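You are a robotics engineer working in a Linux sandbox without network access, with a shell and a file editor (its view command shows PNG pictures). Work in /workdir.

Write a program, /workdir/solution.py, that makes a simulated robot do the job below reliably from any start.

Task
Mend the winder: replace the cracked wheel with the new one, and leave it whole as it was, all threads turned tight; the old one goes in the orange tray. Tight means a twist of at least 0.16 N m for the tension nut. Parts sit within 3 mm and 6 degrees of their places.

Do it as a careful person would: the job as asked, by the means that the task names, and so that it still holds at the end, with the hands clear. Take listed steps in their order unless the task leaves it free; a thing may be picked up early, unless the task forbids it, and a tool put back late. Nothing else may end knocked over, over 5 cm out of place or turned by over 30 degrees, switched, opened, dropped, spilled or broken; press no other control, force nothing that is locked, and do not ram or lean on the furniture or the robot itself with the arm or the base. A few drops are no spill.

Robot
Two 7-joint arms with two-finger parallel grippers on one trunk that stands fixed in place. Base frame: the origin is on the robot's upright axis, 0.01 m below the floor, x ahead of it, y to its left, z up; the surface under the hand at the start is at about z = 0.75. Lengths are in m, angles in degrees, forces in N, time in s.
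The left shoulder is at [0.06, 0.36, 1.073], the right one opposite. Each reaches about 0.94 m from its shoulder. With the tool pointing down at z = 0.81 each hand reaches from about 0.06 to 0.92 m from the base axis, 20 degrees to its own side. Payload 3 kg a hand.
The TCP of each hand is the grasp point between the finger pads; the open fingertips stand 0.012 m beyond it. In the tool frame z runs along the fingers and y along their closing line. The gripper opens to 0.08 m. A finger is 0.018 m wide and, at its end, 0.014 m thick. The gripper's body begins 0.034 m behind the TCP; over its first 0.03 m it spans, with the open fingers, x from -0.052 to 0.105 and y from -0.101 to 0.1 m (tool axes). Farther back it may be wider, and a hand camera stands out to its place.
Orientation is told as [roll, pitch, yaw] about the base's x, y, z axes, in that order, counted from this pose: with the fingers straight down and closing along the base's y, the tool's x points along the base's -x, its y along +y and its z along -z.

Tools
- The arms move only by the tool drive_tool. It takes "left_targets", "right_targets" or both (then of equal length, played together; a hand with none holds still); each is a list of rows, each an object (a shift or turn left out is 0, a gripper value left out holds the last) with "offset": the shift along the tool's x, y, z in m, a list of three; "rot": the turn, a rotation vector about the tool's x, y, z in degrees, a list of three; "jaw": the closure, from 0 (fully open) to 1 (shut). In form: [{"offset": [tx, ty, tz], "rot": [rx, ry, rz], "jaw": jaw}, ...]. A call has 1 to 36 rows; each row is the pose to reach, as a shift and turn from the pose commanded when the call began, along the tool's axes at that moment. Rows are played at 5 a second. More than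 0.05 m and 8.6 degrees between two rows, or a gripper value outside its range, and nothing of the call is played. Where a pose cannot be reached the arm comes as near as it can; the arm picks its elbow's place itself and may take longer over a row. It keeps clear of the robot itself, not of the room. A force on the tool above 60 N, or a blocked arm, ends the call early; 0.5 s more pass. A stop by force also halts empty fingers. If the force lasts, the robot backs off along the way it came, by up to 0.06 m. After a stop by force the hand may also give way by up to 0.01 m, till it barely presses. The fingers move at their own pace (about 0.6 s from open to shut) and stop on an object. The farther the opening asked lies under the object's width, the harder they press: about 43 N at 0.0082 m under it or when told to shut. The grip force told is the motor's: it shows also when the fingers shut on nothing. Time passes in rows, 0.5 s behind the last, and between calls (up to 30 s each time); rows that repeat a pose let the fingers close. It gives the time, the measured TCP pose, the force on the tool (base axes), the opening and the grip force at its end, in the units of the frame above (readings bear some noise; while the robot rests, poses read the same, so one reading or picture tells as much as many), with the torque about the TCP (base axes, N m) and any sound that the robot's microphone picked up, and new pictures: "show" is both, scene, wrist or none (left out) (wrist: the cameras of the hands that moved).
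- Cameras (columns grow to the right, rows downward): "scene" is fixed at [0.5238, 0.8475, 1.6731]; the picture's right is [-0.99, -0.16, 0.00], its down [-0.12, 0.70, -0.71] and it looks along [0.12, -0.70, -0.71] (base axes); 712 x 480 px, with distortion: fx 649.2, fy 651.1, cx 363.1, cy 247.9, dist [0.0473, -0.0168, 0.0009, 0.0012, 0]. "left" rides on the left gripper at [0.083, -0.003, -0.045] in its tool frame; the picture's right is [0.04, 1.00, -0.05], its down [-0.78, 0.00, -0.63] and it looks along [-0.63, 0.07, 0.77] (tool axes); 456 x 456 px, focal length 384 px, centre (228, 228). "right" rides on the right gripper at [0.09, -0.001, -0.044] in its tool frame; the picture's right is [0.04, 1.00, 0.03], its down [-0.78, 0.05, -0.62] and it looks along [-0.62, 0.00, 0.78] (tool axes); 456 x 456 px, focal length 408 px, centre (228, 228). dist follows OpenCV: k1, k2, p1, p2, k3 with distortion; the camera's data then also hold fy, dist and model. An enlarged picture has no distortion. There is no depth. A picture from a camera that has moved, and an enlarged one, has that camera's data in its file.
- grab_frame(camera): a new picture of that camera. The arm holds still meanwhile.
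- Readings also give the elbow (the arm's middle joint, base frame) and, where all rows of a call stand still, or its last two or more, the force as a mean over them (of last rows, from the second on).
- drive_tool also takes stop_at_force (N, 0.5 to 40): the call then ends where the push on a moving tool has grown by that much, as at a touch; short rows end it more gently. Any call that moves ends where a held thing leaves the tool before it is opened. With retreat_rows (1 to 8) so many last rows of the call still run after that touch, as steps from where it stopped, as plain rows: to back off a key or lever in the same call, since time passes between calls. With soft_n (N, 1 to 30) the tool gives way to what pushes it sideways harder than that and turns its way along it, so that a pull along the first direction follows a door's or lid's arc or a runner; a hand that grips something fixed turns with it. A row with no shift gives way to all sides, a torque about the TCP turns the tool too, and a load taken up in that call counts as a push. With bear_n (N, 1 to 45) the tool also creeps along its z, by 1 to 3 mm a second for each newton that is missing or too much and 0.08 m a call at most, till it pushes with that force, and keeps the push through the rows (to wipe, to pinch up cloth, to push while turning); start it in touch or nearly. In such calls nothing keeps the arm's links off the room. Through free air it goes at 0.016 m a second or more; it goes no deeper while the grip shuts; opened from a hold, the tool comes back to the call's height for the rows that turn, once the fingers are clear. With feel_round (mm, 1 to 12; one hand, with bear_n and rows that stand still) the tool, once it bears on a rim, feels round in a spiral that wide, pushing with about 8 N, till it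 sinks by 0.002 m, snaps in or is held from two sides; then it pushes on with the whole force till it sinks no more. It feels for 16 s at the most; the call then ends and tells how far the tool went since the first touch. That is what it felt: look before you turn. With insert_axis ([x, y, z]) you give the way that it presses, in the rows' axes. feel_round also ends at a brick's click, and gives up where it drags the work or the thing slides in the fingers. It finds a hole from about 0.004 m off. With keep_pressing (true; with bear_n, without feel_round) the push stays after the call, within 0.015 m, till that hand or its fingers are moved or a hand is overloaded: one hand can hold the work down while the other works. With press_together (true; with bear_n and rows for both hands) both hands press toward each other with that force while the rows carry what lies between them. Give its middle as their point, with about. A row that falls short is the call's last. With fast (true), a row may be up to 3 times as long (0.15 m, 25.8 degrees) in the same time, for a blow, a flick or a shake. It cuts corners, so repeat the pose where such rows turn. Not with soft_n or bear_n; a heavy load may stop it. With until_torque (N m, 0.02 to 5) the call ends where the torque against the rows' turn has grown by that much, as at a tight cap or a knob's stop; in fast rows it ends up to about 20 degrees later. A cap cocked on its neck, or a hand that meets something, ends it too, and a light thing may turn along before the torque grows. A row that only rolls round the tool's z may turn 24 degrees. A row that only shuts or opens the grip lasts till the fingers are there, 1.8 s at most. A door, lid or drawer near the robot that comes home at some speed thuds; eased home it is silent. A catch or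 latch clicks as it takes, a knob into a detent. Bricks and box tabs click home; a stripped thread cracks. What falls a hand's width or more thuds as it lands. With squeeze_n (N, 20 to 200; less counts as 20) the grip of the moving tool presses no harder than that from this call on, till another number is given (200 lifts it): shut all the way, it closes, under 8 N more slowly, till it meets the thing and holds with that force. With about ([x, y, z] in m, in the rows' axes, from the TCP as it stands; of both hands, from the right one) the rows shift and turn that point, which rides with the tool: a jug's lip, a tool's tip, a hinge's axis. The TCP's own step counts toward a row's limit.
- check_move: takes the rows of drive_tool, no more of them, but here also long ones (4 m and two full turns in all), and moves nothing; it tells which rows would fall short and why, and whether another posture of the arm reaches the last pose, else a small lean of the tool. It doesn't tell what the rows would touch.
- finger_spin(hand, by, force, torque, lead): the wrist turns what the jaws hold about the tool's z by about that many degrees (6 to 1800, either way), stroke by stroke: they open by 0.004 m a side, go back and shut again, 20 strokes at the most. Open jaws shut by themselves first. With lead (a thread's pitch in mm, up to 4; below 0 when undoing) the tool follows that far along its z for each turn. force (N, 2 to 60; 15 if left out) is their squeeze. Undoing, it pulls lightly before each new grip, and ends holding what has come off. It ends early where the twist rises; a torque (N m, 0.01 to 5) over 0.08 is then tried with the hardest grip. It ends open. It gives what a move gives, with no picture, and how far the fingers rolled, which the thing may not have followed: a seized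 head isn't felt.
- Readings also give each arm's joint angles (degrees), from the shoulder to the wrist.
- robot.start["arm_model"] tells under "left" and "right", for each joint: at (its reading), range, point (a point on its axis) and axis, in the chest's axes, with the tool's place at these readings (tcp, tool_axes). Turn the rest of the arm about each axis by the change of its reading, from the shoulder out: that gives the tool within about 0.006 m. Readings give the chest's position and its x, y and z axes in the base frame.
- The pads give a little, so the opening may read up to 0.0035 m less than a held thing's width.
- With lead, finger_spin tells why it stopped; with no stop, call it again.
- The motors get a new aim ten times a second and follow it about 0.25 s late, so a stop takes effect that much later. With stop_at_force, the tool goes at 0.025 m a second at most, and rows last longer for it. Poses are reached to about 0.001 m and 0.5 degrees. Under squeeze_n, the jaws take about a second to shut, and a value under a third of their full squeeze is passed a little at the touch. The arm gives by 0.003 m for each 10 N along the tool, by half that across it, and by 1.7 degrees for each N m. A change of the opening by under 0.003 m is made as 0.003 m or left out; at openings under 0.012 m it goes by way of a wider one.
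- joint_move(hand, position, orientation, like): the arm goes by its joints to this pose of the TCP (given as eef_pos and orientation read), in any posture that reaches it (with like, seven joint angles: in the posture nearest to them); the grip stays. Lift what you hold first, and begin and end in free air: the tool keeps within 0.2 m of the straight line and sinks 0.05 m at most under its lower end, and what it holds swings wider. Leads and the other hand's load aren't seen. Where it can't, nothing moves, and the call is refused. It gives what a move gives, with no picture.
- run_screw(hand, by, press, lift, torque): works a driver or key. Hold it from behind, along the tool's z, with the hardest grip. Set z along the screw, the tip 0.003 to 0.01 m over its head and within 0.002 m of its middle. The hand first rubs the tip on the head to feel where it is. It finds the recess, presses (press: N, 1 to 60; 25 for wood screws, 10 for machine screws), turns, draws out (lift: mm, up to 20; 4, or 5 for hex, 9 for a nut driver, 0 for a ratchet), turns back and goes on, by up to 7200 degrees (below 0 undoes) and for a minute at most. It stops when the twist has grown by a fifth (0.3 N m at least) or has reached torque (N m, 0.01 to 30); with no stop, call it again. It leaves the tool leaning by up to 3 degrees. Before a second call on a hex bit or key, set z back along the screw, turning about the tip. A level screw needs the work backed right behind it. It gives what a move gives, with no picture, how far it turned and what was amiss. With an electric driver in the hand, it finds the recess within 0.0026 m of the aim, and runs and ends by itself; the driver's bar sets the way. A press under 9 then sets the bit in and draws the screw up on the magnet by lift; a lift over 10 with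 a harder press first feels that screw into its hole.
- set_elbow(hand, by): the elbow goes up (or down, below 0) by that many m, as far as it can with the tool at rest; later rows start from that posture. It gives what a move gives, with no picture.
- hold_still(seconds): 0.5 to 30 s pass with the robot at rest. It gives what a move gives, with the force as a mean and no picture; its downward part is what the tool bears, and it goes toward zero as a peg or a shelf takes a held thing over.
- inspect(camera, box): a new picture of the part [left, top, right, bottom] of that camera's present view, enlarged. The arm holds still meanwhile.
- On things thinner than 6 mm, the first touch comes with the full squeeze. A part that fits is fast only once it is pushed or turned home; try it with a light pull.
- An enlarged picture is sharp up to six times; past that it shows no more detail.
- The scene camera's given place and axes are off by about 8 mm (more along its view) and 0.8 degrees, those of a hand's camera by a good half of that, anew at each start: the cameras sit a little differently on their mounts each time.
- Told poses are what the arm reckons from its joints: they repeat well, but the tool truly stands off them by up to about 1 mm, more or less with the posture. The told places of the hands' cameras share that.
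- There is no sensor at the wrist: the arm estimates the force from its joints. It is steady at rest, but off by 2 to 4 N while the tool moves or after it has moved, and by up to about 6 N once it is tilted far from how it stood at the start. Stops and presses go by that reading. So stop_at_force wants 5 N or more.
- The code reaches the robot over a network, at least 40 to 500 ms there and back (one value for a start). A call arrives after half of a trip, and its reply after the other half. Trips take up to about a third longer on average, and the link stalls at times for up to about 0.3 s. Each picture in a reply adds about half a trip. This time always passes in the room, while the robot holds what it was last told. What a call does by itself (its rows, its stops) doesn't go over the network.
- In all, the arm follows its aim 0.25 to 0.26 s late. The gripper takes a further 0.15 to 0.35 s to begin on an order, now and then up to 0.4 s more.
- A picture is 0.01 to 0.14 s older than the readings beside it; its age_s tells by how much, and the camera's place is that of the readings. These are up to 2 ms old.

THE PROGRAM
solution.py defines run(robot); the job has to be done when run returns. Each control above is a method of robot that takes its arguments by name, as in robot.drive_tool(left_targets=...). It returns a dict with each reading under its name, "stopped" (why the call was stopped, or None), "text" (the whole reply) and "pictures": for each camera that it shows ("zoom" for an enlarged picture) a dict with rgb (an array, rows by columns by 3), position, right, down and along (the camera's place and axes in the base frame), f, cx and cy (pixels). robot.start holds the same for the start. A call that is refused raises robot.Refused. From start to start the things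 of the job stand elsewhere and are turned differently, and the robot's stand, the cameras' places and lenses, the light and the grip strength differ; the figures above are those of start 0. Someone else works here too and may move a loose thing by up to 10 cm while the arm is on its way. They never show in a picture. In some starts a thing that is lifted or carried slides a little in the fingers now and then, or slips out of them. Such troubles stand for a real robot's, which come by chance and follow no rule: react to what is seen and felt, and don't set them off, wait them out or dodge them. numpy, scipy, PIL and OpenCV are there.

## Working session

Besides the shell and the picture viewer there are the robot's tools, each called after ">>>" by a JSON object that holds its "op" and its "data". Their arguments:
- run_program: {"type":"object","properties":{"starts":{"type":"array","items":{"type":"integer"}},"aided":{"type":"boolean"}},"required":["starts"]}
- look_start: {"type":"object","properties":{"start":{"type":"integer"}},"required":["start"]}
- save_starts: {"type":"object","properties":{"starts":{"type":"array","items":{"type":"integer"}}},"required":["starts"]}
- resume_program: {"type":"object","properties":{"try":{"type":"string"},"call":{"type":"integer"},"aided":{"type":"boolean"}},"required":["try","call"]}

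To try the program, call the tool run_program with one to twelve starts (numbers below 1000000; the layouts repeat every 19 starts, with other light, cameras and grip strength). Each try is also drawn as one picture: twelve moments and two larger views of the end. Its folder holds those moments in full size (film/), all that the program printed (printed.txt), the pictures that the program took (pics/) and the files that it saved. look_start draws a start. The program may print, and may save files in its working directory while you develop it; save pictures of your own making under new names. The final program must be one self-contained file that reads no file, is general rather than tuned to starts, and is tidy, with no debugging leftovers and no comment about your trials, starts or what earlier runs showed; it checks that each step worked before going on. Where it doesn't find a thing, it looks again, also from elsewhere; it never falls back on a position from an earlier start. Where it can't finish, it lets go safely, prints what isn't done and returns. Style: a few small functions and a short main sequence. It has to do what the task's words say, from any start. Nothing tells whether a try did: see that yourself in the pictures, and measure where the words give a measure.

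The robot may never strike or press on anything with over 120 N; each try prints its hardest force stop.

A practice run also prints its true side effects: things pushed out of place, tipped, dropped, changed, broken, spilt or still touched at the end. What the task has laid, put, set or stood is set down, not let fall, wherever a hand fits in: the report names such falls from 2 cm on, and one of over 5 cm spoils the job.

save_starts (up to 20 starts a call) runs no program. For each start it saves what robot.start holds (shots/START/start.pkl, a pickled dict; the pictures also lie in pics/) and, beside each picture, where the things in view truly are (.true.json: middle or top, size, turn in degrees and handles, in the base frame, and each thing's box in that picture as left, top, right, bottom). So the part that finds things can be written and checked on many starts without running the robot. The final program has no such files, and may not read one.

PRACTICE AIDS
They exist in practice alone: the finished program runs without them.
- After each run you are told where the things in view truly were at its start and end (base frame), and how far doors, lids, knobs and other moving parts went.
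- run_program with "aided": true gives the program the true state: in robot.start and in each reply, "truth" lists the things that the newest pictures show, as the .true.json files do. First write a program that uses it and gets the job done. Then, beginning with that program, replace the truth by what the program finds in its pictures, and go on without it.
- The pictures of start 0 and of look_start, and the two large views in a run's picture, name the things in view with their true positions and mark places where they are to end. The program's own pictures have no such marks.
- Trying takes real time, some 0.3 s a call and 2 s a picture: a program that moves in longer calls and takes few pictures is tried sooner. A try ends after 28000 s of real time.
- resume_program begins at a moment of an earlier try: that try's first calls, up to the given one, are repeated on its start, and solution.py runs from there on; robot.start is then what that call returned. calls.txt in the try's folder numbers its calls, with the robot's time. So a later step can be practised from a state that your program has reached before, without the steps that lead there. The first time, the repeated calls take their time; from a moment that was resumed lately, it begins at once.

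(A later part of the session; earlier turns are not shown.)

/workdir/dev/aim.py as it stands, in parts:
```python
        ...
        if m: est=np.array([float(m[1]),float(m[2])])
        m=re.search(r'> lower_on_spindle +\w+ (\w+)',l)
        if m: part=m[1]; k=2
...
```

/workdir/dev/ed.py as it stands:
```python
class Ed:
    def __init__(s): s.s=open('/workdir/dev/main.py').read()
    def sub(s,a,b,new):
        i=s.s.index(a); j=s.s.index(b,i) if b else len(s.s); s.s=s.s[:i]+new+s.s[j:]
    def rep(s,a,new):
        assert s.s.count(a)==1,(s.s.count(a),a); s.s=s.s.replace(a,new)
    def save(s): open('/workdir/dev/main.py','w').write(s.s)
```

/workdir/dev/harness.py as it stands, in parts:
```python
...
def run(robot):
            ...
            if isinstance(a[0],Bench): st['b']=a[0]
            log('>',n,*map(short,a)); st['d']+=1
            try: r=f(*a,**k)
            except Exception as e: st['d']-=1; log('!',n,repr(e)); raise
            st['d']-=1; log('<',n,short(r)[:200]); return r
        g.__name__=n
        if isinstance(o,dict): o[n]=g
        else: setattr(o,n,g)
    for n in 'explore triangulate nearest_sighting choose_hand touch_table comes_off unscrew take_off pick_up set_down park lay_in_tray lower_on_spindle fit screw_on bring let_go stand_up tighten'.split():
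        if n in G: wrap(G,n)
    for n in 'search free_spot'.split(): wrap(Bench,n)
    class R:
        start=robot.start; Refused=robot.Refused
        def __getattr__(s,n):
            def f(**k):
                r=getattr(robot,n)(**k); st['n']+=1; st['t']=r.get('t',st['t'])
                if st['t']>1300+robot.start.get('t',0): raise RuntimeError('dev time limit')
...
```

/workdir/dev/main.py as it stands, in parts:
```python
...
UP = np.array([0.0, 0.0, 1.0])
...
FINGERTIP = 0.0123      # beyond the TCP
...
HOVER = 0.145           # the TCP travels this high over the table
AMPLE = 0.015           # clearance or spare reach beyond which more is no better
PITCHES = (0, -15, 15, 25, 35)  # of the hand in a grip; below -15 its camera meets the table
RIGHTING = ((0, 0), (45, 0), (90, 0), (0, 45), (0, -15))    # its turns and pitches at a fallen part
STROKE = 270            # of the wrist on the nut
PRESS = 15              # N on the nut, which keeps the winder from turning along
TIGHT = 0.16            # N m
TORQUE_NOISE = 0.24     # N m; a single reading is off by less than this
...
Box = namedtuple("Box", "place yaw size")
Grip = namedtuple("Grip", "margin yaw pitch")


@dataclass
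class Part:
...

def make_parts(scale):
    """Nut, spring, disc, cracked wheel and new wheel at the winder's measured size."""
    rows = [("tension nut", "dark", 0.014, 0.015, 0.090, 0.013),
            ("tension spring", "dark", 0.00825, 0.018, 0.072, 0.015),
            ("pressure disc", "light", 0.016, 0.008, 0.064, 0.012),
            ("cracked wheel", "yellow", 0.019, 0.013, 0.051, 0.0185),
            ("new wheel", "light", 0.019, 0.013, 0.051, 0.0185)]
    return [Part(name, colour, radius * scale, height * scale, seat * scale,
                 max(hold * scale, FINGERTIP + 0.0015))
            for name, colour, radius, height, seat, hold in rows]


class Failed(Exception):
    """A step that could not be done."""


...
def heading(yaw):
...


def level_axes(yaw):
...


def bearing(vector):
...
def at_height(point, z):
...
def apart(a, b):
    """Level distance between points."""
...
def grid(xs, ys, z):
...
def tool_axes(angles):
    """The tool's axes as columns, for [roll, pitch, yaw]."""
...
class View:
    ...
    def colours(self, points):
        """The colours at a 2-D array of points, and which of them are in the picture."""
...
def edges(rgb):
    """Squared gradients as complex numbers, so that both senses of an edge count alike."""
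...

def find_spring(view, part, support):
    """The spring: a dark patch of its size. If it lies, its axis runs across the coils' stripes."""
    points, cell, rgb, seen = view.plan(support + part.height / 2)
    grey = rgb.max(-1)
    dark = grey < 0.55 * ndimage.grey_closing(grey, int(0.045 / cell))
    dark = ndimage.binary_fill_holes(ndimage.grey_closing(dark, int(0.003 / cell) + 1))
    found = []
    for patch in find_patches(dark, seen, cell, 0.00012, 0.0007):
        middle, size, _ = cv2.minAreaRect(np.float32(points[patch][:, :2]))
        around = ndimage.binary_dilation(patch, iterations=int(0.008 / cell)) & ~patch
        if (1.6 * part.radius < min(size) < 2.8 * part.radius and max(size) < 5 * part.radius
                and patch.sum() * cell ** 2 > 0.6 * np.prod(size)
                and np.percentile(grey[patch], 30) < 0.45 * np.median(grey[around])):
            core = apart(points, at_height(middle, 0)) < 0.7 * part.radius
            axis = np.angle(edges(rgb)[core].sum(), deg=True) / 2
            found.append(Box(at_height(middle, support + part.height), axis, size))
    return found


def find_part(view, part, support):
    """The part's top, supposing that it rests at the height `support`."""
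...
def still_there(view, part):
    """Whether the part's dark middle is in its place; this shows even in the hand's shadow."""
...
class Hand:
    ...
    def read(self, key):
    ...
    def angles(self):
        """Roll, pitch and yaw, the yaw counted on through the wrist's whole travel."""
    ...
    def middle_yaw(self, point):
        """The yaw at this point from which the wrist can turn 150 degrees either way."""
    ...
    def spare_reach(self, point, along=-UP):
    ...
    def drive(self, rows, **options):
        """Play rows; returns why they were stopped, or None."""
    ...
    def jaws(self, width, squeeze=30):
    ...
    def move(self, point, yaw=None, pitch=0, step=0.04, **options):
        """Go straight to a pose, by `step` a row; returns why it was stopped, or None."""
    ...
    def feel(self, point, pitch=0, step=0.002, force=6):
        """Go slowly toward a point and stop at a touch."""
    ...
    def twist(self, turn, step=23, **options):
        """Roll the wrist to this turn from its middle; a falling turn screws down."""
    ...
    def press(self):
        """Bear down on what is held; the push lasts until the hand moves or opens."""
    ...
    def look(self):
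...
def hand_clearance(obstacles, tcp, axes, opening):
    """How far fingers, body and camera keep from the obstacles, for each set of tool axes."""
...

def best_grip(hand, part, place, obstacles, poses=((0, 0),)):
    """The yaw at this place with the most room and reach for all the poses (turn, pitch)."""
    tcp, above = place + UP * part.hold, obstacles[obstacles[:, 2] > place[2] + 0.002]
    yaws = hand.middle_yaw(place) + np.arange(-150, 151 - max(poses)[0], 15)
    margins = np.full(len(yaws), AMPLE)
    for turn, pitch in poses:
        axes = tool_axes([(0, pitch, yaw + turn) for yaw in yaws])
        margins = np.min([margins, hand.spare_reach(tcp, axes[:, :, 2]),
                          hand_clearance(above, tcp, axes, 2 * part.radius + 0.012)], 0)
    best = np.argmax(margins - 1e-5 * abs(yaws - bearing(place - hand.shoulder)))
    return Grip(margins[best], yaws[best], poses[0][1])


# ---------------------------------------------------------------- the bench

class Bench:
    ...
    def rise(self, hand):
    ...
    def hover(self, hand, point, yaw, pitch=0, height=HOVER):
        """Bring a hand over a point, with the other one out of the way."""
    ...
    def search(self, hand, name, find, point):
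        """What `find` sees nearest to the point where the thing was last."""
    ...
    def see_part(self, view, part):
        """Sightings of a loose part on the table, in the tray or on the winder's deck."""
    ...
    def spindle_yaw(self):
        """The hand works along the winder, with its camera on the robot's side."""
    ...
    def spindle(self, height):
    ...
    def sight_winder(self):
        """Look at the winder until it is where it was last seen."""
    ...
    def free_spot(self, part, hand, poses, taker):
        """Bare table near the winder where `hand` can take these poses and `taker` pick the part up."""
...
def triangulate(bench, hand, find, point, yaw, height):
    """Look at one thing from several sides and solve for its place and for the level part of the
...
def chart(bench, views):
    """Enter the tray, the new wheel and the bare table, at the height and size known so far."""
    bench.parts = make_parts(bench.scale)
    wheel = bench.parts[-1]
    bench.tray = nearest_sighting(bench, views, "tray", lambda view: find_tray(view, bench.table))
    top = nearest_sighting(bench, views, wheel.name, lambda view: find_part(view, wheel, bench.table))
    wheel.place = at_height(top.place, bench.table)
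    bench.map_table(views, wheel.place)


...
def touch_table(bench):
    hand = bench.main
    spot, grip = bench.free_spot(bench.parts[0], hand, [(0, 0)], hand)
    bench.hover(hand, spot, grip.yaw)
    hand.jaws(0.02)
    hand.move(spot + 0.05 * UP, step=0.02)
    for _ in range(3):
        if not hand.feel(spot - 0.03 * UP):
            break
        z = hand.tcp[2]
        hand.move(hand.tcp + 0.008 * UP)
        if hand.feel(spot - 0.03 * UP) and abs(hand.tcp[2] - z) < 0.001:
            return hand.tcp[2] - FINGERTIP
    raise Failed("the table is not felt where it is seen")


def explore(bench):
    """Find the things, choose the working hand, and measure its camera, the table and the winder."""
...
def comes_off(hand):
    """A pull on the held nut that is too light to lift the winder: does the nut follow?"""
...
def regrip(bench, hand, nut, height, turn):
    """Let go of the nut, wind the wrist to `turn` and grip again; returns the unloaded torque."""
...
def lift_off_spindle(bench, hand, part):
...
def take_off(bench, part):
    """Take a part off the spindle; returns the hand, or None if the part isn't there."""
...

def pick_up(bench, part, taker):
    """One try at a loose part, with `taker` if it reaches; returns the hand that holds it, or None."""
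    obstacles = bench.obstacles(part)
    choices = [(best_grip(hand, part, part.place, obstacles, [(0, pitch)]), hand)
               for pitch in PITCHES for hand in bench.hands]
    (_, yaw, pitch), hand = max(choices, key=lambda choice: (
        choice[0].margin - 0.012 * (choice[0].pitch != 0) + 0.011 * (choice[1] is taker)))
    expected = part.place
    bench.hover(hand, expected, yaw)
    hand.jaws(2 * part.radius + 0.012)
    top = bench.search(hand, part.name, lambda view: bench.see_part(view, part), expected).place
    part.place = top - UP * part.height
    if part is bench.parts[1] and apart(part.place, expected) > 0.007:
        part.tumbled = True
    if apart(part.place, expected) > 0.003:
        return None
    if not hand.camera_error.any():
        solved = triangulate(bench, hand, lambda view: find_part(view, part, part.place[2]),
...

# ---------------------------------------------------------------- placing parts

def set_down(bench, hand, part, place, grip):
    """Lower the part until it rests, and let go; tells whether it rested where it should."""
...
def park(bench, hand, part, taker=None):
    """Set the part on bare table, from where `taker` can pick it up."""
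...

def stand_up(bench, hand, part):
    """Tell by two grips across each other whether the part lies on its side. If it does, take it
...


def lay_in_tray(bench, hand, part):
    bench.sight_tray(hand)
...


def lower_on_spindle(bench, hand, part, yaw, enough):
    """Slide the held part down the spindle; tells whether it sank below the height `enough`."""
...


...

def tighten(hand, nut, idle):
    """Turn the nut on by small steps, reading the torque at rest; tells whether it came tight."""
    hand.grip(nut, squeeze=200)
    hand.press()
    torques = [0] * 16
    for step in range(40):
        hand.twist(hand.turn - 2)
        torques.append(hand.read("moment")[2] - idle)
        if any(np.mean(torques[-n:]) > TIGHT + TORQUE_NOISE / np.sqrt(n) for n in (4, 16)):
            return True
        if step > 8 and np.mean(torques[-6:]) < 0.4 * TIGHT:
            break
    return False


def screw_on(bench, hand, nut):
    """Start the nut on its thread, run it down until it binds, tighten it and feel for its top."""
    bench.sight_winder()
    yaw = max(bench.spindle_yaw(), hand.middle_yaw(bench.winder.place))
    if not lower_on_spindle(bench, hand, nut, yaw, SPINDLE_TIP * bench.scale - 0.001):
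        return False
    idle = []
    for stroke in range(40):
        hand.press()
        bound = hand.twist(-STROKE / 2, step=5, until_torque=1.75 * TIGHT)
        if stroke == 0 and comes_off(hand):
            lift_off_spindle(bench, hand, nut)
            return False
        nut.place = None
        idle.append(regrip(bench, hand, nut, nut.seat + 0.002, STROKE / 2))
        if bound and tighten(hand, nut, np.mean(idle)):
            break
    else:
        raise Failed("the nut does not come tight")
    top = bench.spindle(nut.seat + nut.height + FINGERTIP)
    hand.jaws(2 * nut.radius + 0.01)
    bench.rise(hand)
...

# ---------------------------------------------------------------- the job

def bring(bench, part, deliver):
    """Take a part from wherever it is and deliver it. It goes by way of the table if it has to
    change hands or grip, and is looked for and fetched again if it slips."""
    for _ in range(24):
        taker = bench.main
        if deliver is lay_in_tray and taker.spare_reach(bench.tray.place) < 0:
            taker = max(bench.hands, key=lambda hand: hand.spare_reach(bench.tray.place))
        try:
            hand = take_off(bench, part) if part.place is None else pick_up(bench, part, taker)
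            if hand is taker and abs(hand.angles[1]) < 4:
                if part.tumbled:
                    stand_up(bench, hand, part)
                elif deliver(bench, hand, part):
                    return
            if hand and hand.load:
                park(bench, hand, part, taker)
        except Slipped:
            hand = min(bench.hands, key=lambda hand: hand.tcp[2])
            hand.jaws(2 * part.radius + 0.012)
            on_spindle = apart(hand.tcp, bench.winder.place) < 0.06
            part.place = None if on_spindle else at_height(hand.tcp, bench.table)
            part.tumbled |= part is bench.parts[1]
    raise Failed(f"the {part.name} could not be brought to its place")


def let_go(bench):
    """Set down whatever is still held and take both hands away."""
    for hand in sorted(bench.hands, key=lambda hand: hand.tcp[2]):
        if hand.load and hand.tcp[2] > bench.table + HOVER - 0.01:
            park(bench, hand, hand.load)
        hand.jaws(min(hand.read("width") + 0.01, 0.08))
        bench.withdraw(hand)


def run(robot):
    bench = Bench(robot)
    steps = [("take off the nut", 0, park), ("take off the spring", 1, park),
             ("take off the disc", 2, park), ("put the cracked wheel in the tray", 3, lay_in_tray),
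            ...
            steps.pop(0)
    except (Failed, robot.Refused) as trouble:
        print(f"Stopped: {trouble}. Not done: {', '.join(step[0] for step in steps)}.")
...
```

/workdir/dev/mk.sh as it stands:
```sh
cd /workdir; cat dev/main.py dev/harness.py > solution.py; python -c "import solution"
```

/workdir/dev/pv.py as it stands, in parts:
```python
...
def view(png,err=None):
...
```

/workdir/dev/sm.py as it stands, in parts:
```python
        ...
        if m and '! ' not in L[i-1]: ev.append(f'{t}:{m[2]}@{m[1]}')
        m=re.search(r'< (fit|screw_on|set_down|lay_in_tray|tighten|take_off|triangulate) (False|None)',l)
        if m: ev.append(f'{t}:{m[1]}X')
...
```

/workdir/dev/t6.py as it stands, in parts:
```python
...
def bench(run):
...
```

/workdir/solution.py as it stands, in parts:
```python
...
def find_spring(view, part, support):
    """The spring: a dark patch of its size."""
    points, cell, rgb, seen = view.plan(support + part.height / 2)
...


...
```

```bash
cd /workdir; cat > /tmp/e.py <<'E'
import sys,re; sys.path.insert(0,'/workdir/dev')
from ed import Ed
e=Ed()
e.rep('"""The spring: a dark patch of its size. If it lies, its axis runs across the coils\' stripes."""','"""The spring: a dark patch of its size."""')
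e.rep('''            core = apart(points, at_height(middle, 0)) < 0.7 * part.radius
            axis = np.angle(edges(rgb)[core].sum(), deg=True) / 2
''','''            axis = coil_axis(view, at_height(middle, support + part.radius))
''')
e.rep('''def find_spring(''','''def coil_axis(view, middle):
    """The bearing of a lying spring's axis, along which its coils show as the clearest stripes."""
    yaws, steps = np.arange(0, 180, 5), np.linspace(-0.006, 0.006, 49)
    window = grid(steps, 0.6 * steps, 0)[..., :2]
    profiles = [view.colours(middle + window @ level_axes(yaw))[0] for yaw in yaws]
    stripes = ndimage.gaussian_filter1d(np.sqrt(profiles).mean((2, 3)), 2, order=2)
    return yaws[stripes.std(1).argmax()]


def find_spring(''')
# named parts
e.rep('Grip = namedtuple("Grip", "margin yaw pitch")\n','Grip = namedtuple("Grip", "margin yaw pitch")\nParts = namedtuple("Parts", "nut spring disc old_wheel new_wheel")\n')
e.sub('def make_parts','class Failed','''def make_parts(scale):
    """The parts at the winder's measured size."""
    rows = [("tension nut", "dark", 0.014, 0.015, 0.090, 0.013),
            ("tension spring", "dark", 0.00825, 0.018, 0.072, 0.015),
            ("pressure disc", "light", 0.016, 0.008, 0.064, 0.012),
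            ("cracked wheel", "yellow", 0.019, 0.013, 0.051, 0.0185),
            ("new wheel", "light", 0.019, 0.013, 0.051, 0.0185)]
    return Parts(*(Part(name, colour, radius * scale, height * scale, seat * scale,
                        max(hold * scale, FINGERTIP + 0.0015))
                   for name, colour, radius, height, seat, hold in rows))


''')
e.s=e.s.replace('bench.parts[0]','bench.parts.nut').replace('bench.parts[1]','bench.parts.spring').replace('bench.parts[-1]','bench.parts.new_wheel')
e.sub('def best_grip','# ---------------------------------------------------------------- the bench','''def best_grip(hand, part, place, obstacles, poses=((0, 0),), axis=None):
    """The yaw at this place with the most room and reach for all the poses (turn, pitch).
    A lying part is best taken along its axis."""
    tcp, above = place + UP * part.hold, obstacles[obstacles[:, 2] > place[2] + 0.002]
    middle = hand.middle_yaw(place)
    if axis is None:
        yaws = middle + np.arange(-150, 151 - max(poses)[0], 15)
        dislike = 1e-5 * abs(yaws - bearing(place - hand.shoulder))
    else:
        yaws = middle + np.arange((axis - middle) % 15 - 150, 151, 15)
        dislike = 0.01 * (abs(np.sin(np.radians(yaws - axis))) > 0.1)
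    margins = np.full(len(yaws), AMPLE)
    for turn, pitch in poses:
        axes = tool_axes([(0, pitch, yaw + turn) for yaw in yaws])
        margins = np.min([margins, hand.spare_reach(tcp, axes[:, :, 2]),
                          hand_clearance(above, tcp, axes, 2 * part.radius + 0.012)], 0)
    best = np.argmax(margins - dislike)
    return Grip(margins[best], yaws[best], poses[0][1])


''')
e.sub('def pick_up','# ---------------------------------------------------------------- placing','''def choose_grip(bench, part, taker):
    """The hand and grip for a loose part: `taker` held upright, unless room or reach forbid it."""
    def merit(choice):
        hand, grip = choice
        return min(grip.margin, 4 * grip.margin) - 0.012 * bool(grip.pitch) + 0.011 * (hand is taker)

    obstacles = bench.obstacles(part)
    return max(((hand, best_grip(hand, part, part.place, obstacles, [(0, pitch)]))
                for pitch in PITCHES for hand in bench.hands), key=merit)


def calibrate(bench, hand, part):
    """Measure the second hand's camera on a part whose height is known."""
    top = part.place + UP * part.height
    solved = triangulate(bench, hand, lambda view: find_part(view, part, part.place[2]),
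                         top, bearing(top - hand.shoulder), HOVER + 0.02)
    if solved:
        place, level_error, _ = solved
        hand.camera_error = np.append(level_error, place[2] - top[2])


def pick_up(bench, part, taker):
    """One try at a loose part; returns the hand that holds it, or None."""
    hand, grip = choose_grip(bench, part, taker)
    expected = part.place
    bench.hover(hand, expected, grip.yaw)
    hand.jaws(2 * part.radius + 0.012)
    top = bench.search(hand, part.name, lambda view: bench.see_part(view, part), expected)
    part.place = top.place - UP * part.height
    if apart(part.place, expected) > 0.01:
        part.tumbled = part is bench.parts.spring
        return None
    if not hand.camera_error.any():
        calibrate(bench, hand, part)
        return None
    if part.tumbled:
        grip = best_grip(hand, part, part.place, bench.obstacles(part), [(0, grip.pitch)], top.yaw)
    bench.hover(hand, top.place, grip.yaw)
    hand.move(top.place + 0.06 * UP, grip.yaw, grip.pitch, step=0.02)
    if not still_there(hand.look(), part):
        return None
    tcp = part.place + UP * part.hold
    hand.feel(tcp, grip.pitch, step=0.003)
    if hand.tcp[2] > tcp[2] + 0.003 or not hand.grip(part):
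        hand.jaws(2 * part.radius + 0.012)
        return None
    bench.rise(hand)
    return hand


''')
e.sub('def stand_up','def lay_in_tray','''def stand_up(bench, hand, spring):
    """Tell by a second grip across the first whether the spring lies on its side. If it does,
    take it by its waist with the hand leaning one way and set it down leaning the other."""
    spot, grip = bench.free_spot(spring, hand, RIGHTING, hand)
    waist = hand.read("width")
    if not set_down(bench, hand, spring, spot, grip):
        return
    hand.jaws(2 * spring.radius + 0.02)
    hand.twist(hand.turn + 90)
    if not hand.grip(spring):
        raise Slipped
    across = hand.read("width")
    spring.tumbled = abs(across - waist) > 0.001 or across > 2 * spring.radius + 0.001
    hand.jaws(2 * spring.radius + 0.012)
    if spring.tumbled and across > waist:
        hand.feel(spot + 0.04 * UP, step=0.005)
        hand.move(spot + 0.04 * UP, grip.yaw, LEAN_BACK)
        hand.feel(spot + 0.017 * UP, LEAN_BACK)
        if not hand.grip(spring):
            raise Slipped
        set_down(bench, hand, spring, spot, grip._replace(pitch=LEAN_AHEAD))


''')
e.rep('''PITCHES = (0, -15, 15, 25, 35)  # of the hand in a grip; below -15 its camera meets the table
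RIGHTING = ((0, 0), (45, 0), (90, 0), (0, 45), (0, -15))    # its turns and pitches at a fallen part
''','''LEAN_BACK, LEAN_AHEAD = 45, -15     # the hand's pitch; beyond these it meets the table
PITCHES = (0, LEAN_AHEAD, 15, 25, 35)
RIGHTING = ((0, 0), (45, 0), (90, 0), (0, LEAN_BACK), (0, LEAN_AHEAD))   # turns and pitches
''')
e.sub('def lower_on_spindle','def tighten','''def slide_down(bench, hand, part, spirals):
    """Lower the held part to its seat, feeling round for the spindle if need be, and let go."""
    bench.sight_winder()
    seat = bench.spindle(part.seat + part.hold)
    bench.hover(hand, seat, bench.spindle_yaw())
    hand.feel(seat - 0.004 * UP)
    for width in spirals:
        if hand.tcp[2] > seat[2] + 0.005:
            hand.drive([{}] * 3, bear_n=5, feel_round=width)
            hand.move(hand.tcp + 0.001 * UP)
            hand.feel(at_height(hand.tcp, seat[2] - 0.004))
    if hand.tcp[2] > seat[2] + 0.005 or apart(hand.tcp, seat) > 0.008:
        lift_off_spindle(bench, hand, part)
        return False
    hand.jaws(2 * part.radius + 0.014)
    part.place = None
    return True


def fit(bench, hand, part):
    return slide_down(bench, hand, part, spirals=(4, 5))


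def fit_spring(bench, hand, spring):
    """Seat the spring; two grips across each other centre it on the much thinner spindle."""
    if not slide_down(bench, hand, spring, spirals=()):
        spring.tumbled = True
        return False
    for yaw in (bench.spindle_yaw() - 90 * hand.side, bench.spindle_yaw()):
        hand.move(bench.spindle(spring.seat + spring.hold), yaw)
        if not hand.grip(spring):
            raise Slipped
        hand.jaws(2 * spring.radius + 0.014)
    return True


def start_thread(bench, hand, nut):
    """Turn the nut on the spindle's tip until it withstands a light pull. In case it sits off
    the middle of the fingers, it is also tried a little to either side."""
    for shift in (0, -0.002, 0.002):
        bench.sight_winder()
        yaw = max(bench.spindle_yaw(), hand.middle_yaw(bench.winder.place))
        seat = bench.spindle(nut.seat + nut.hold) + shift * heading(yaw)
        bench.hover(hand, seat, yaw)
        hand.feel(seat)
        run_down(hand)
        if not comes_off(hand):
            nut.place = None
            return True
        lift_off_spindle(bench, hand, nut)
    return False


def run_down(hand):
    """One stroke down the thread; tells whether it met resistance."""
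    hand.press()
    return bool(hand.twist(-STROKE / 2, step=5, until_torque=1.75 * TIGHT))


''')
e.sub('def tighten','# ---------------------------------------------------------------- the job','''def tighten(hand, nut, idle):
    """Turn the nut on by small steps, reading the torque at rest; tells whether it came tight."""
    hand.grip(nut, squeeze=200)
    hand.press()
    torques = [0] * 16
    for step in range(50):
        hand.twist(hand.turn - 1.5)
        torques.append(hand.read("moment")[2] - idle)
        if any(np.mean(torques[-n:]) > TIGHT + TORQUE_NOISE / np.sqrt(n) for n in (1, 4, 16)):
            return True
        if step > 11 and np.mean(torques[-6:]) < 0.4 * TIGHT:
            break
    return False


def screw_on(bench, hand, nut):
    """Run the nut down until it binds, tighten it, and feel whether its top is where it belongs."""
    if not start_thread(bench, hand, nut):
        return False
    idle, bound = [], False
    for _ in range(30):
        idle.append(regrip(bench, hand, nut, nut.seat + 0.002, STROKE / 2))
        if bound and tighten(hand, nut, np.mean(idle)):
            break
        bound = run_down(hand)
    else:
        raise Failed("the nut does not come tight")
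    top = bench.spindle(nut.seat + nut.height + FINGERTIP)
    hand.jaws(2 * nut.radius + 0.01)
    bench.rise(hand)
    hand.jaws(nut.radius)
    hand.feel(top - 0.003 * UP)
    return abs(hand.tcp[2] - top[2]) < 0.0025


''')
e.sub('def bring','def let_go','''def bring(bench, part, deliver):
    """Take a part from wherever it is and deliver it. It goes by way of the table if it has to
    change hands or grip, and is looked for and fetched again if it slips."""
    misses = 0
    for _ in range(24):
        taker = bench.main
        if deliver is lay_in_tray and taker.spare_reach(bench.tray.place) < 0:
            taker = max(bench.hands, key=lambda hand: hand.spare_reach(bench.tray.place))
        try:
            hand = take_off(bench, part) if part.place is None else pick_up(bench, part, taker)
            if hand is taker and abs(hand.angles[1]) < 4:
                if part.tumbled:
                    stand_up(bench, hand, part)
                elif deliver(bench, hand, part):
                    return
                else:
                    misses += 1
            if hand and hand.load:
                park(bench, hand, part, taker)
        except Slipped:
            hand = min(bench.hands, key=lambda hand: hand.tcp[2])
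            hand.jaws(2 * part.radius + 0.012)
            on_spindle = apart(hand.tcp, bench.winder.place) < 0.06
            part.place = None if on_spindle else at_height(hand.tcp, bench.table)
            part.tumbled = part is bench.parts.spring
        if misses > 3:
            break
    raise Failed(f"the {part.name} could not be brought to its place")


''')
e.sub('    steps = [("take off the nut"','    except (Failed, robot','''    steps = [("take off the nut", "nut", park),
             ("take off the spring", "spring", park),
             ("take off the disc", "disc", park),
             ("put the cracked wheel in the tray", "old_wheel", lay_in_tray),
             ("fit the new wheel", "new_wheel", fit),
             ("refit the disc", "disc", fit),
             ("refit the spring", "spring", fit_spring),
             ("screw the nut tight", "nut", screw_on)]
    try:
        explore(bench)
        while steps:
            _, name, deliver = steps[0]
            bring(bench, getattr(bench.parts, name), deliver)
            steps.pop(0)
''')
e.save()
E
python /tmp/e.py; sed -i 's/lower_on_spindle fit screw_on/slide_down start_thread fit_spring calibrate screw_on/' dev/harness.py; sed -i 's/(fit|screw_on|/(slide_down|start_thread|screw_on|/' dev/sm.py; sed -i 's/> lower_on_spindle +/> (?:slide_down|start_thread) +/' dev/aim.py; sh dev/mk.sh; grep -n "for n in '" dev/harness.py
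```

```text
28:    for n in 'explore triangulate nearest_sighting choose_hand touch_table comes_off unscrew take_off pick_up set_down park lay_in_tray slide_down start_thread fit_spring calibrate screw_on bring let_go stand_up tighten'.split():
30:    for n in 'search free_spot'.split(): wrap(Bench,n)
```

>>> {"op": "run_program", "data": {"starts": [13,19,11,16,40,41,42,43,44,45,46,47], "aided": true}}

```text
start 13: the program crashed; ended at 541 s after 291 calls; force stops 0; side effects: winder spring is still touched; picture: runs/023_start13/film.png
truly, at the start (base frame, m): bobbin winder middle [0.734, 0.078, 0.802], turned -122.0 degrees; new wheel middle [0.728, -0.102, 0.755], turned 180.0 degrees; pressure disc middle [0.734, 0.078, 0.821], turned -122.0 degrees; tension spring middle [0.734, 0.078, 0.835], turned -122.0 degrees; tension nut middle [0.734, 0.078, 0.854], turned -122.0 degrees; cracked wheel middle [0.734, 0.078, 0.81], turned -122.0 degrees; orange tray top [0.574, 0.15, 0.752], turned -167.0 degrees; orange tray middle [0.574, 0.15, 0.761], turned -167.0 degrees; binding nut middle [0.698, 0.471, 0.77], turned -94.0 degrees; cone holder middle [0.592, -0.351, 0.765], turned -59.0 degrees; card rest middle [0.761, 0.511, 0.756], turned -94.0 degrees; binding strip middle [0.809, 0.464, 0.768], turned -94.0 degrees
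truly, at the end (base frame, m): bobbin winder middle [0.734, 0.078, 0.802], turned -122.0 degrees; new wheel middle [0.734, 0.077, 0.81], turned 133.0 degrees; pressure disc middle [0.735, 0.077, 0.821], turned -122.0 degrees; tension spring middle [0.621, -0.126, 0.757], turned 109.0 degrees; tension nut middle [0.685, 0.226, 0.756], turned 6.0 degrees; cracked wheel middle [0.578, 0.147, 0.759], turned -124.0 degrees; orange tray top [0.574, 0.149, 0.752], turned -167.0 degrees; cone holder middle [0.592, -0.351, 0.765], turned -59.0 degrees; orange tray middle [0.574, 0.149, 0.761], turned -167.0 degrees; cone holder middle [0.739, -0.401, 0.765], turned -96.0 degrees; cone pad middle [0.548, -0.466, 0.752], turned -105.0 degrees; cone pad middle [0.635, -0.489, 0.752], turned -105.0 degrees; cone pad middle [0.525, -0.553, 0.752], turned -105.0 degrees; leaflet middle [0.988, 0.059, 0.877], turned -119.0 degrees; cone holder middle [0.74, -0.55, 0.765], turned -158.0 degrees
Traceback (most recent call last):
  File "solution.py", line 1028, in run
    try: _run(R())
         ~~~~^^^^^
  File "solution.py", line 972, in run
    bring(bench, getattr(bench.parts, name), deliver)
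    ~~~~~^^^^^^^^^^^^^^^^^^^^^^^^^^^^^^^^^^^^^^^^^^^^
  File "solution.py", line 1001, in g
    try: r=f(*a,**k)
           ~^^^^^^^^
  File "solution.py", line 931, in bring
    stand_up(bench, hand, part)
    ~~~~~~~~^^^^^^^^^^^^^^^^^^^
  File "solution.py", line 1001, in g
    try: r=f(*a,**k)
           ~^^^^^^^^
  File "solution.py", line 808, in stand_up
    if not hand.grip(spring):
           ~~~~~~~~~^^^^^^^^
  File "solution.py", line 325, in grip
    self.load = part if self.holds(part) else None
                        ~~~~~~~~~~^^^^^^
  File "solution.py", line 306, in holds
    widths = [2 * part.radius] + [part.height] * part.tumbled
                                 ~~~~~~~~~~~~~~^~~~~~~~~~~~~~
TypeError: can't multiply sequence by non-int of type 'numpy.bool'

start 19: the program ran to its end; ended at 667 s after 353 calls; force stops 0; side effects: none; picture: runs/023_start19/film.png
truly, at the start (base frame, m): bobbin winder middle [0.659, -0.044, 0.796], turned -59.0 degrees; new wheel middle [0.712, -0.176, 0.756], turned -62.0 degrees; pressure disc middle [0.659, -0.044, 0.813], turned -59.0 degrees; tension spring middle [0.659, -0.044, 0.825], turned -59.0 degrees; tension nut middle [0.659, -0.044, 0.841], turned -59.0 degrees; cracked wheel middle [0.659, -0.044, 0.803], turned -59.0 degrees; orange tray top [0.67, 0.192, 0.754], turned -114.0 degrees; orange tray middle [0.67, 0.192, 0.762], turned -114.0 degrees; cone holder middle [0.64, -0.536, 0.766], turned -71.0 degrees; cone holder middle [0.753, -0.513, 0.766], turned -81.0 degrees; binding strip middle [0.81, 0.369, 0.771], turned -104.0 degrees; cone pad middle [0.634, -0.609, 0.754], turned -98.0 degrees; card rest middle [0.77, 0.428, 0.758], turned -104.0 degrees
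truly, at the end (base frame, m): bobbin winder middle [0.663, -0.042, 0.796], turned -60.0 degrees; new wheel middle [0.663, -0.042, 0.803], turned -131.0 degrees; pressure disc middle [0.663, -0.042, 0.813], turned -81.0 degrees; tension spring middle [0.662, -0.041, 0.825], turned -2.0 degrees; tension nut middle [0.663, -0.042, 0.841], turned -106.0 degrees; cracked wheel middle [0.673, 0.191, 0.76], turned -60.0 degrees; orange tray top [0.671, 0.192, 0.754], turned -114.0 degrees; cone holder middle [0.64, -0.536, 0.766], turned -71.0 degrees

start 11: the program ran to its end; ended at 771 s after 374 calls; force stops 0; side effects: none; picture: runs/023_start11/film.png
truly, at the start (base frame, m): bobbin winder middle [0.723, -0.009, 0.781], turned -93.0 degrees; new wheel middle [0.845, 0.081, 0.737], turned 155.0 degrees; pressure disc middle [0.723, -0.009, 0.799], turned -93.0 degrees; tension spring middle [0.723, -0.009, 0.812], turned -93.0 degrees; tension nut middle [0.723, -0.009, 0.829], turned -93.0 degrees; cracked wheel middle [0.723, -0.009, 0.788], turned -93.0 degrees; orange tray top [0.766, 0.177, 0.734], turned -81.0 degrees; binding nut middle [0.718, 0.357, 0.753], turned -123.0 degrees; cream cotton swatch middle [0.769, 0.433, 0.748], turned -123.0 degrees; binding strip middle [0.815, 0.293, 0.75], turned -123.0 degrees; orange tray middle [0.766, 0.177, 0.742], turned -81.0 degrees; card rest middle [0.796, 0.36, 0.738], turned -123.0 degrees; purple lining swatch middle [0.893, 0.351, 0.748], turned -123.0 degrees
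truly, at the end (base frame, m): bobbin winder middle [0.724, -0.009, 0.781], turned -93.0 degrees; new wheel middle [0.724, -0.008, 0.788], turned 96.0 degrees; pressure disc middle [0.725, -0.009, 0.799], turned -91.0 degrees; tension spring middle [0.724, -0.008, 0.812], turned -93.0 degrees; tension nut middle [0.724, -0.009, 0.829], turned -171.0 degrees; cracked wheel middle [0.77, 0.176, 0.741], turned 151.0 degrees; orange tray top [0.767, 0.177, 0.734], turned -81.0 degrees

start 16: the program ran to its end; ended at 737 s after 336 calls; force stops 0; side effects: none; picture: runs/023_start16/film.png
truly, at the start (base frame, m): bobbin winder middle [0.555, -0.003, 0.786], turned -54.0 degrees; new wheel middle [0.73, -0.199, 0.741], turned 94.0 degrees; pressure disc middle [0.555, -0.003, 0.805], turned -54.0 degrees; tension spring middle [0.555, -0.003, 0.819], turned -54.0 degrees; tension nut middle [0.555, -0.003, 0.836], turned -54.0 degrees; cracked wheel middle [0.555, -0.003, 0.794], turned -54.0 degrees; orange tray top [0.561, 0.184, 0.738], turned -81.0 degrees; orange tray middle [0.561, 0.184, 0.746], turned -81.0 degrees; binding strip middle [0.624, 0.436, 0.754], turned -82.0 degrees; card rest middle [0.563, 0.47, 0.742], turned -82.0 degrees; cone holder middle [0.818, -0.462, 0.752], turned -71.0 degrees; cone pad middle [0.782, -0.572, 0.738], turned -80.0 degrees; leaflet middle [0.883, -0.021, 0.86], turned -92.0 degrees
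truly, at the end (base frame, m): bobbin winder middle [0.555, -0.006, 0.786], turned -55.0 degrees; new wheel middle [0.554, -0.006, 0.794], turned -160.0 degrees; pressure disc middle [0.554, -0.006, 0.805], turned -54.0 degrees; tension spring middle [0.555, -0.007, 0.819], turned -69.0 degrees; tension nut middle [0.555, -0.006, 0.836], turned -78.0 degrees; cracked wheel middle [0.564, 0.187, 0.744], turned -98.0 degrees; orange tray top [0.561, 0.184, 0.738], turned -81.0 degrees; cream cotton swatch middle [0.492, 0.502, 0.752], turned -82.0 degrees; binding nut middle [0.504, 0.418, 0.757], turned -82.0 degrees; card rest middle [0.563, 0.47, 0.742], turned -82.0 degrees; binding strip middle [0.624, 0.436, 0.754], turned -82.0 degrees

start 40: the program ran to its end; ended at 685 s after 329 calls; force stops 0; side effects: none; picture: runs/023_start40/film.png
truly, at the start (base frame, m): bobbin winder middle [0.763, 0.165, 0.801], turned -86.0 degrees; new wheel middle [0.812, -0.033, 0.754], turned -18.0 degrees; pressure disc middle [0.763, 0.165, 0.819], turned -86.0 degrees; tension spring middle [0.763, 0.165, 0.833], turned -86.0 degrees; tension nut middle [0.763, 0.165, 0.851], turned -86.0 degrees; cracked wheel middle [0.763, 0.165, 0.808], turned -86.0 degrees; orange tray top [0.687, 0.377, 0.751], turned -96.0 degrees; orange tray middle [0.687, 0.377, 0.76], turned -96.0 degrees; cone holder middle [0.868, -0.266, 0.764], turned -39.0 degrees
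truly, at the end (base frame, m): bobbin winder middle [0.763, 0.165, 0.801], turned -86.0 degrees; new wheel middle [0.764, 0.164, 0.808], turned 118.0 degrees; pressure disc middle [0.764, 0.165, 0.819], turned -86.0 degrees; tension spring middle [0.763, 0.164, 0.833], turned -87.0 degrees; tension nut middle [0.763, 0.165, 0.851], turned 51.0 degrees; cracked wheel middle [0.689, 0.377, 0.758], turned -84.0 degrees; orange tray top [0.687, 0.377, 0.751], turned -96.0 degrees

start 41: the program ran to its end; ended at 695 s after 330 calls; force stops 0; side effects: none; picture: runs/023_start41/film.png
truly, at the start (base frame, m): bobbin winder middle [0.667, -0.032, 0.8], turned -96.0 degrees; new wheel middle [0.602, -0.227, 0.754], turned 111.0 degrees; pressure disc middle [0.667, -0.032, 0.818], turned -96.0 degrees; tension spring middle [0.667, -0.032, 0.832], turned -96.0 degrees; tension nut middle [0.667, -0.032, 0.85], turned -96.0 degrees; cracked wheel middle [0.667, -0.032, 0.807], turned -96.0 degrees; orange tray top [0.654, 0.175, 0.751], turned -96.0 degrees; orange tray middle [0.654, 0.175, 0.76], turned -96.0 degrees; binding nut middle [0.623, 0.404, 0.77], turned -113.0 degrees; binding strip middle [0.729, 0.36, 0.766], turned -113.0 degrees
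truly, at the end (base frame, m): bobbin winder middle [0.666, -0.031, 0.8], turned -96.0 degrees; new wheel middle [0.666, -0.031, 0.807], turned 42.0 degrees; pressure disc middle [0.666, -0.031, 0.818], turned -95.0 degrees; tension spring middle [0.665, -0.031, 0.832], turned -95.0 degrees; tension nut middle [0.666, -0.031, 0.85], turned -127.0 degrees; cracked wheel middle [0.659, 0.173, 0.758], turned -105.0 degrees; orange tray top [0.654, 0.175, 0.751], turned -96.0 degrees

start 42: the program ran to its end; ended at 739 s after 494 calls; force stops 0; side effects: none; picture: runs/023_start42/film.png
truly, at the start (base frame, m): bobbin winder middle [0.617, 0.012, 0.786], turned -55.0 degrees; new wheel middle [0.65, -0.218, 0.742], turned -125.0 degrees; pressure disc middle [0.617, 0.012, 0.804], turned -55.0 degrees; tension spring middle [0.617, 0.012, 0.817], turned -55.0 degrees; tension nut middle [0.617, 0.012, 0.834], turned -55.0 degrees; cracked wheel middle [0.617, 0.012, 0.793], turned -55.0 degrees; orange tray top [0.57, 0.212, 0.74], turned -86.0 degrees; orange tray middle [0.57, 0.212, 0.749], turned -86.0 degrees; cone holder middle [0.779, -0.429, 0.752], turned -42.0 degrees; binding nut middle [0.472, 0.384, 0.76], turned -76.0 degrees; binding strip middle [0.582, 0.411, 0.756], turned -76.0 degrees; cone holder middle [0.882, -0.407, 0.752], turned -62.0 degrees; card rest middle [0.52, 0.445, 0.744], turned -76.0 degrees; cream cotton swatch middle [0.45, 0.477, 0.754], turned -76.0 degrees; purple lining swatch middle [0.592, 0.512, 0.754], turned -76.0 degrees
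truly, at the end (base frame, m): bobbin winder middle [0.617, 0.012, 0.786], turned -55.0 degrees; new wheel middle [0.617, 0.012, 0.793], turned -44.0 degrees; pressure disc middle [0.617, 0.012, 0.804], turned -16.0 degrees; tension nut middle [0.556, -0.135, 0.743], turned -44.0 degrees; cracked wheel middle [0.574, 0.209, 0.746], turned -86.0 degrees; orange tray top [0.57, 0.212, 0.74], turned -86.0 degrees; cream cotton swatch middle [0.45, 0.477, 0.754], turned -76.0 degrees; binding nut middle [0.472, 0.384, 0.76], turned -76.0 degrees; card rest middle [0.52, 0.445, 0.744], turned -76.0 degrees; binding strip middle [0.582, 0.411, 0.756], turned -76.0 degrees; purple lining swatch middle [0.592, 0.512, 0.754], turned -76.0 degrees; swatch book back middle [0.49, 0.632, 0.758], turned -85.0 degrees
Stopped: the tension spring could not be brought to its place. Not done: refit the spring, screw the nut tight.

start 43: the program ran to its end; ended at 841 s after 401 calls; force stops 0; side effects: none; picture: runs/023_start43/film.png
truly, at the start (base frame, m): bobbin winder middle [0.421, 0.009, 0.784], turned -80.0 degrees; new wheel middle [0.646, -0.093, 0.74], turned 167.0 degrees; pressure disc middle [0.421, 0.009, 0.803], turned -80.0 degrees; tension spring middle [0.421, 0.009, 0.816], turned -80.0 degrees; tension nut middle [0.421, 0.009, 0.833], turned -80.0 degrees; cracked wheel middle [0.421, 0.009, 0.792], turned -80.0 degrees; orange tray top [0.574, 0.131, 0.737], turned -112.0 degrees; cone holder middle [0.662, -0.369, 0.751], turned -110.0 degrees; cone holder middle [0.785, -0.344, 0.751], turned -19.0 degrees; orange tray middle [0.574, 0.131, 0.745], turned -112.0 degrees; leaflet middle [0.842, 0.148, 0.863], turned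 -70.0 degrees; cone pad middle [0.771, -0.485, 0.737], turned -79.0 degrees; binding strip middle [0.533, 0.446, 0.753], turned -67.0 degrees; binding nut middle [0.419, 0.398, 0.756], turned -67.0 degrees; card rest middle [0.463, 0.464, 0.741], turned -67.0 degrees; cream cotton swatch middle [0.385, 0.479, 0.751], turned -67.0 degrees
truly, at the end (base frame, m): bobbin winder middle [0.421, 0.008, 0.784], turned -80.0 degrees; new wheel middle [0.421, 0.009, 0.792], turned -149.0 degrees; pressure disc middle [0.422, 0.009, 0.803], turned -80.0 degrees; tension spring middle [0.421, 0.009, 0.816], turned -79.0 degrees; tension nut middle [0.421, 0.008, 0.833], turned -71.0 degrees; cracked wheel middle [0.576, 0.129, 0.743], turned -95.0 degrees; orange tray top [0.574, 0.131, 0.737], turned -112.0 degrees; cream cotton swatch middle [0.385, 0.479, 0.751], turned -67.0 degrees; binding nut middle [0.419, 0.398, 0.756], turned -67.0 degrees; card rest middle [0.463, 0.464, 0.741], turned -67.0 degrees; binding strip middle [0.533, 0.446, 0.753], turned -67.0 degrees; purple lining swatch middle [0.532, 0.541, 0.751], turned -67.0 degrees; swatch book back middle [0.45, 0.677, 0.752], turned -64.0 degrees

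start 44: the program ran to its end; ended at 714 s after 357 calls; force stops 0; side effects: none; picture: runs/023_start44/film.png
truly, at the start (base frame, m): bobbin winder middle [0.754, 0.055, 0.796], turned -82.0 degrees; new wheel middle [0.608, 0.122, 0.753], turned 69.0 degrees; pressure disc middle [0.754, 0.055, 0.814], turned -82.0 degrees; tension spring middle [0.754, 0.055, 0.827], turned -82.0 degrees; tension nut middle [0.754, 0.055, 0.844], turned -82.0 degrees; cracked wheel middle [0.754, 0.055, 0.804], turned -82.0 degrees; orange tray top [0.623, 0.251, 0.75], turned -88.0 degrees; orange tray middle [0.623, 0.251, 0.76], turned -88.0 degrees; binding strip middle [0.635, 0.438, 0.766], turned -104.0 degrees; card rest middle [0.595, 0.492, 0.754], turned -104.0 degrees
truly, at the end (base frame, m): bobbin winder middle [0.757, 0.054, 0.796], turned -83.0 degrees; new wheel middle [0.757, 0.054, 0.804], turned 94.0 degrees; pressure disc middle [0.757, 0.054, 0.814], turned -74.0 degrees; tension spring middle [0.757, 0.053, 0.827], turned -85.0 degrees; tension nut middle [0.757, 0.054, 0.844], turned 106.0 degrees; cracked wheel middle [0.627, 0.246, 0.757], turned -97.0 degrees; orange tray top [0.623, 0.251, 0.75], turned -88.0 degrees; card rest middle [0.595, 0.492, 0.754], turned -104.0 degrees

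start 45: the program ran to its end; ended at 712 s after 372 calls; force stops 0; side effects: none; picture: runs/023_start45/film.png
truly, at the start (base frame, m): bobbin winder middle [0.646, 0.209, 0.792], turned -30.0 degrees; new wheel middle [0.716, 0.065, 0.748], turned -106.0 degrees; pressure disc middle [0.646, 0.209, 0.809], turned -30.0 degrees; tension spring middle [0.646, 0.209, 0.822], turned -30.0 degrees; tension nut middle [0.646, 0.209, 0.839], turned -30.0 degrees; cracked wheel middle [0.646, 0.209, 0.799], turned -30.0 degrees; orange tray top [0.565, 0.382, 0.745], turned -63.0 degrees; binding strip middle [0.55, 0.543, 0.761], turned -99.0 degrees; orange tray middle [0.565, 0.382, 0.754], turned -63.0 degrees; binding nut middle [0.437, 0.56, 0.764], turned -99.0 degrees; card rest middle [0.506, 0.596, 0.749], turned -99.0 degrees; purple lining swatch middle [0.598, 0.629, 0.758], turned -99.0 degrees; cream cotton swatch middle [0.452, 0.651, 0.758], turned -99.0 degrees
truly, at the end (base frame, m): bobbin winder middle [0.646, 0.21, 0.792], turned -26.0 degrees; new wheel middle [0.645, 0.21, 0.799], turned -128.0 degrees; pressure disc middle [0.645, 0.21, 0.809], turned -26.0 degrees; tension spring middle [0.646, 0.21, 0.822], turned -27.0 degrees; tension nut middle [0.646, 0.21, 0.839], turned 143.0 degrees; cracked wheel middle [0.569, 0.381, 0.752], turned -82.0 degrees; orange tray top [0.565, 0.382, 0.745], turned -63.0 degrees; binding nut middle [0.437, 0.56, 0.764], turned -99.0 degrees; binding strip middle [0.55, 0.543, 0.761], turned -99.0 degrees; cream cotton swatch middle [0.452, 0.651, 0.758], turned -99.0 degrees; card rest middle [0.506, 0.596, 0.749], turned -99.0 degrees; orange tray middle [0.565, 0.382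, 0.754], turned -63.0 degrees; purple lining swatch middle [0.598, 0.629, 0.758], turned -99.0 degrees

start 46: the program ran to its end; ended at 824 s after 405 calls; force stops 0; side effects: none; picture: runs/023_start46/film.png
truly, at the start (base frame, m): bobbin winder middle [0.658, -0.181, 0.791], turned -79.0 degrees; new wheel middle [0.829, -0.186, 0.745], turned -161.0 degrees; pressure disc middle [0.658, -0.181, 0.81], turned -79.0 degrees; tension spring middle [0.658, -0.181, 0.823], turned -79.0 degrees; tension nut middle [0.658, -0.181, 0.841], turned -79.0 degrees; cracked wheel middle [0.658, -0.181, 0.799], turned -79.0 degrees; orange tray top [0.682, 0.057, 0.742], turned -100.0 degrees; orange tray middle [0.682, 0.057, 0.75], turned -100.0 degrees; binding nut middle [0.71, 0.235, 0.763], turned -124.0 degrees; binding strip middle [0.808, 0.167, 0.76], turned -124.0 degrees; card rest middle [0.79, 0.237, 0.747], turned -124.0 degrees
truly, at the end (base frame, m): bobbin winder middle [0.66, -0.18, 0.791], turned -79.0 degrees; new wheel middle [0.661, -0.18, 0.799], turned -78.0 degrees; pressure disc middle [0.661, -0.18, 0.81], turned -80.0 degrees; tension spring middle [0.661, -0.18, 0.823], turned -79.0 degrees; tension nut middle [0.66, -0.18, 0.841], turned -110.0 degrees; cracked wheel middle [0.685, 0.059, 0.749], turned -82.0 degrees; orange tray top [0.682, 0.057, 0.742], turned -100.0 degrees

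start 47: the program ran to its end; ended at 836 s after 358 calls; force stops 0; side effects: none; picture: runs/023_start47/film.png
truly, at the start (base frame, m): bobbin winder middle [0.603, 0.007, 0.787], turned -91.0 degrees; new wheel middle [0.634, -0.146, 0.744], turned -168.0 degrees; pressure disc middle [0.603, 0.007, 0.805], turned -91.0 degrees; tension spring middle [0.603, 0.007, 0.817], turned -91.0 degrees; tension nut middle [0.603, 0.007, 0.834], turned -91.0 degrees; cracked wheel middle [0.603, 0.007, 0.794], turned -91.0 degrees; orange tray top [0.639, 0.209, 0.742], turned -74.0 degrees; binding nut middle [0.604, 0.432, 0.762], turned -107.0 degrees; orange tray middle [0.639, 0.209, 0.75], turned -74.0 degrees; binding strip middle [0.713, 0.398, 0.759], turned -107.0 degrees; card rest middle [0.676, 0.454, 0.746], turned -107.0 degrees; leaflet middle [0.879, 0.054, 0.875], turned -93.0 degrees; cream cotton swatch middle [0.63, 0.514, 0.756], turned -107.0 degrees; cone holder middle [0.7, -0.514, 0.755], turned -101.0 degrees; purple lining swatch middle [0.771, 0.47, 0.756], turned -107.0 degrees
truly, at the end (base frame, m): bobbin winder middle [0.609, 0.009, 0.787], turned -97.0 degrees; new wheel middle [0.608, 0.01, 0.794], turned 87.0 degrees; pressure disc middle [0.609, 0.01, 0.805], turned -96.0 degrees; tension spring middle [0.611, 0.011, 0.817], turned -84.0 degrees; tension nut middle [0.609, 0.009, 0.834], turned -90.0 degrees; cracked wheel middle [0.644, 0.207, 0.748], turned -57.0 degrees; orange tray top [0.64, 0.209, 0.742], turned -74.0 degrees
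```

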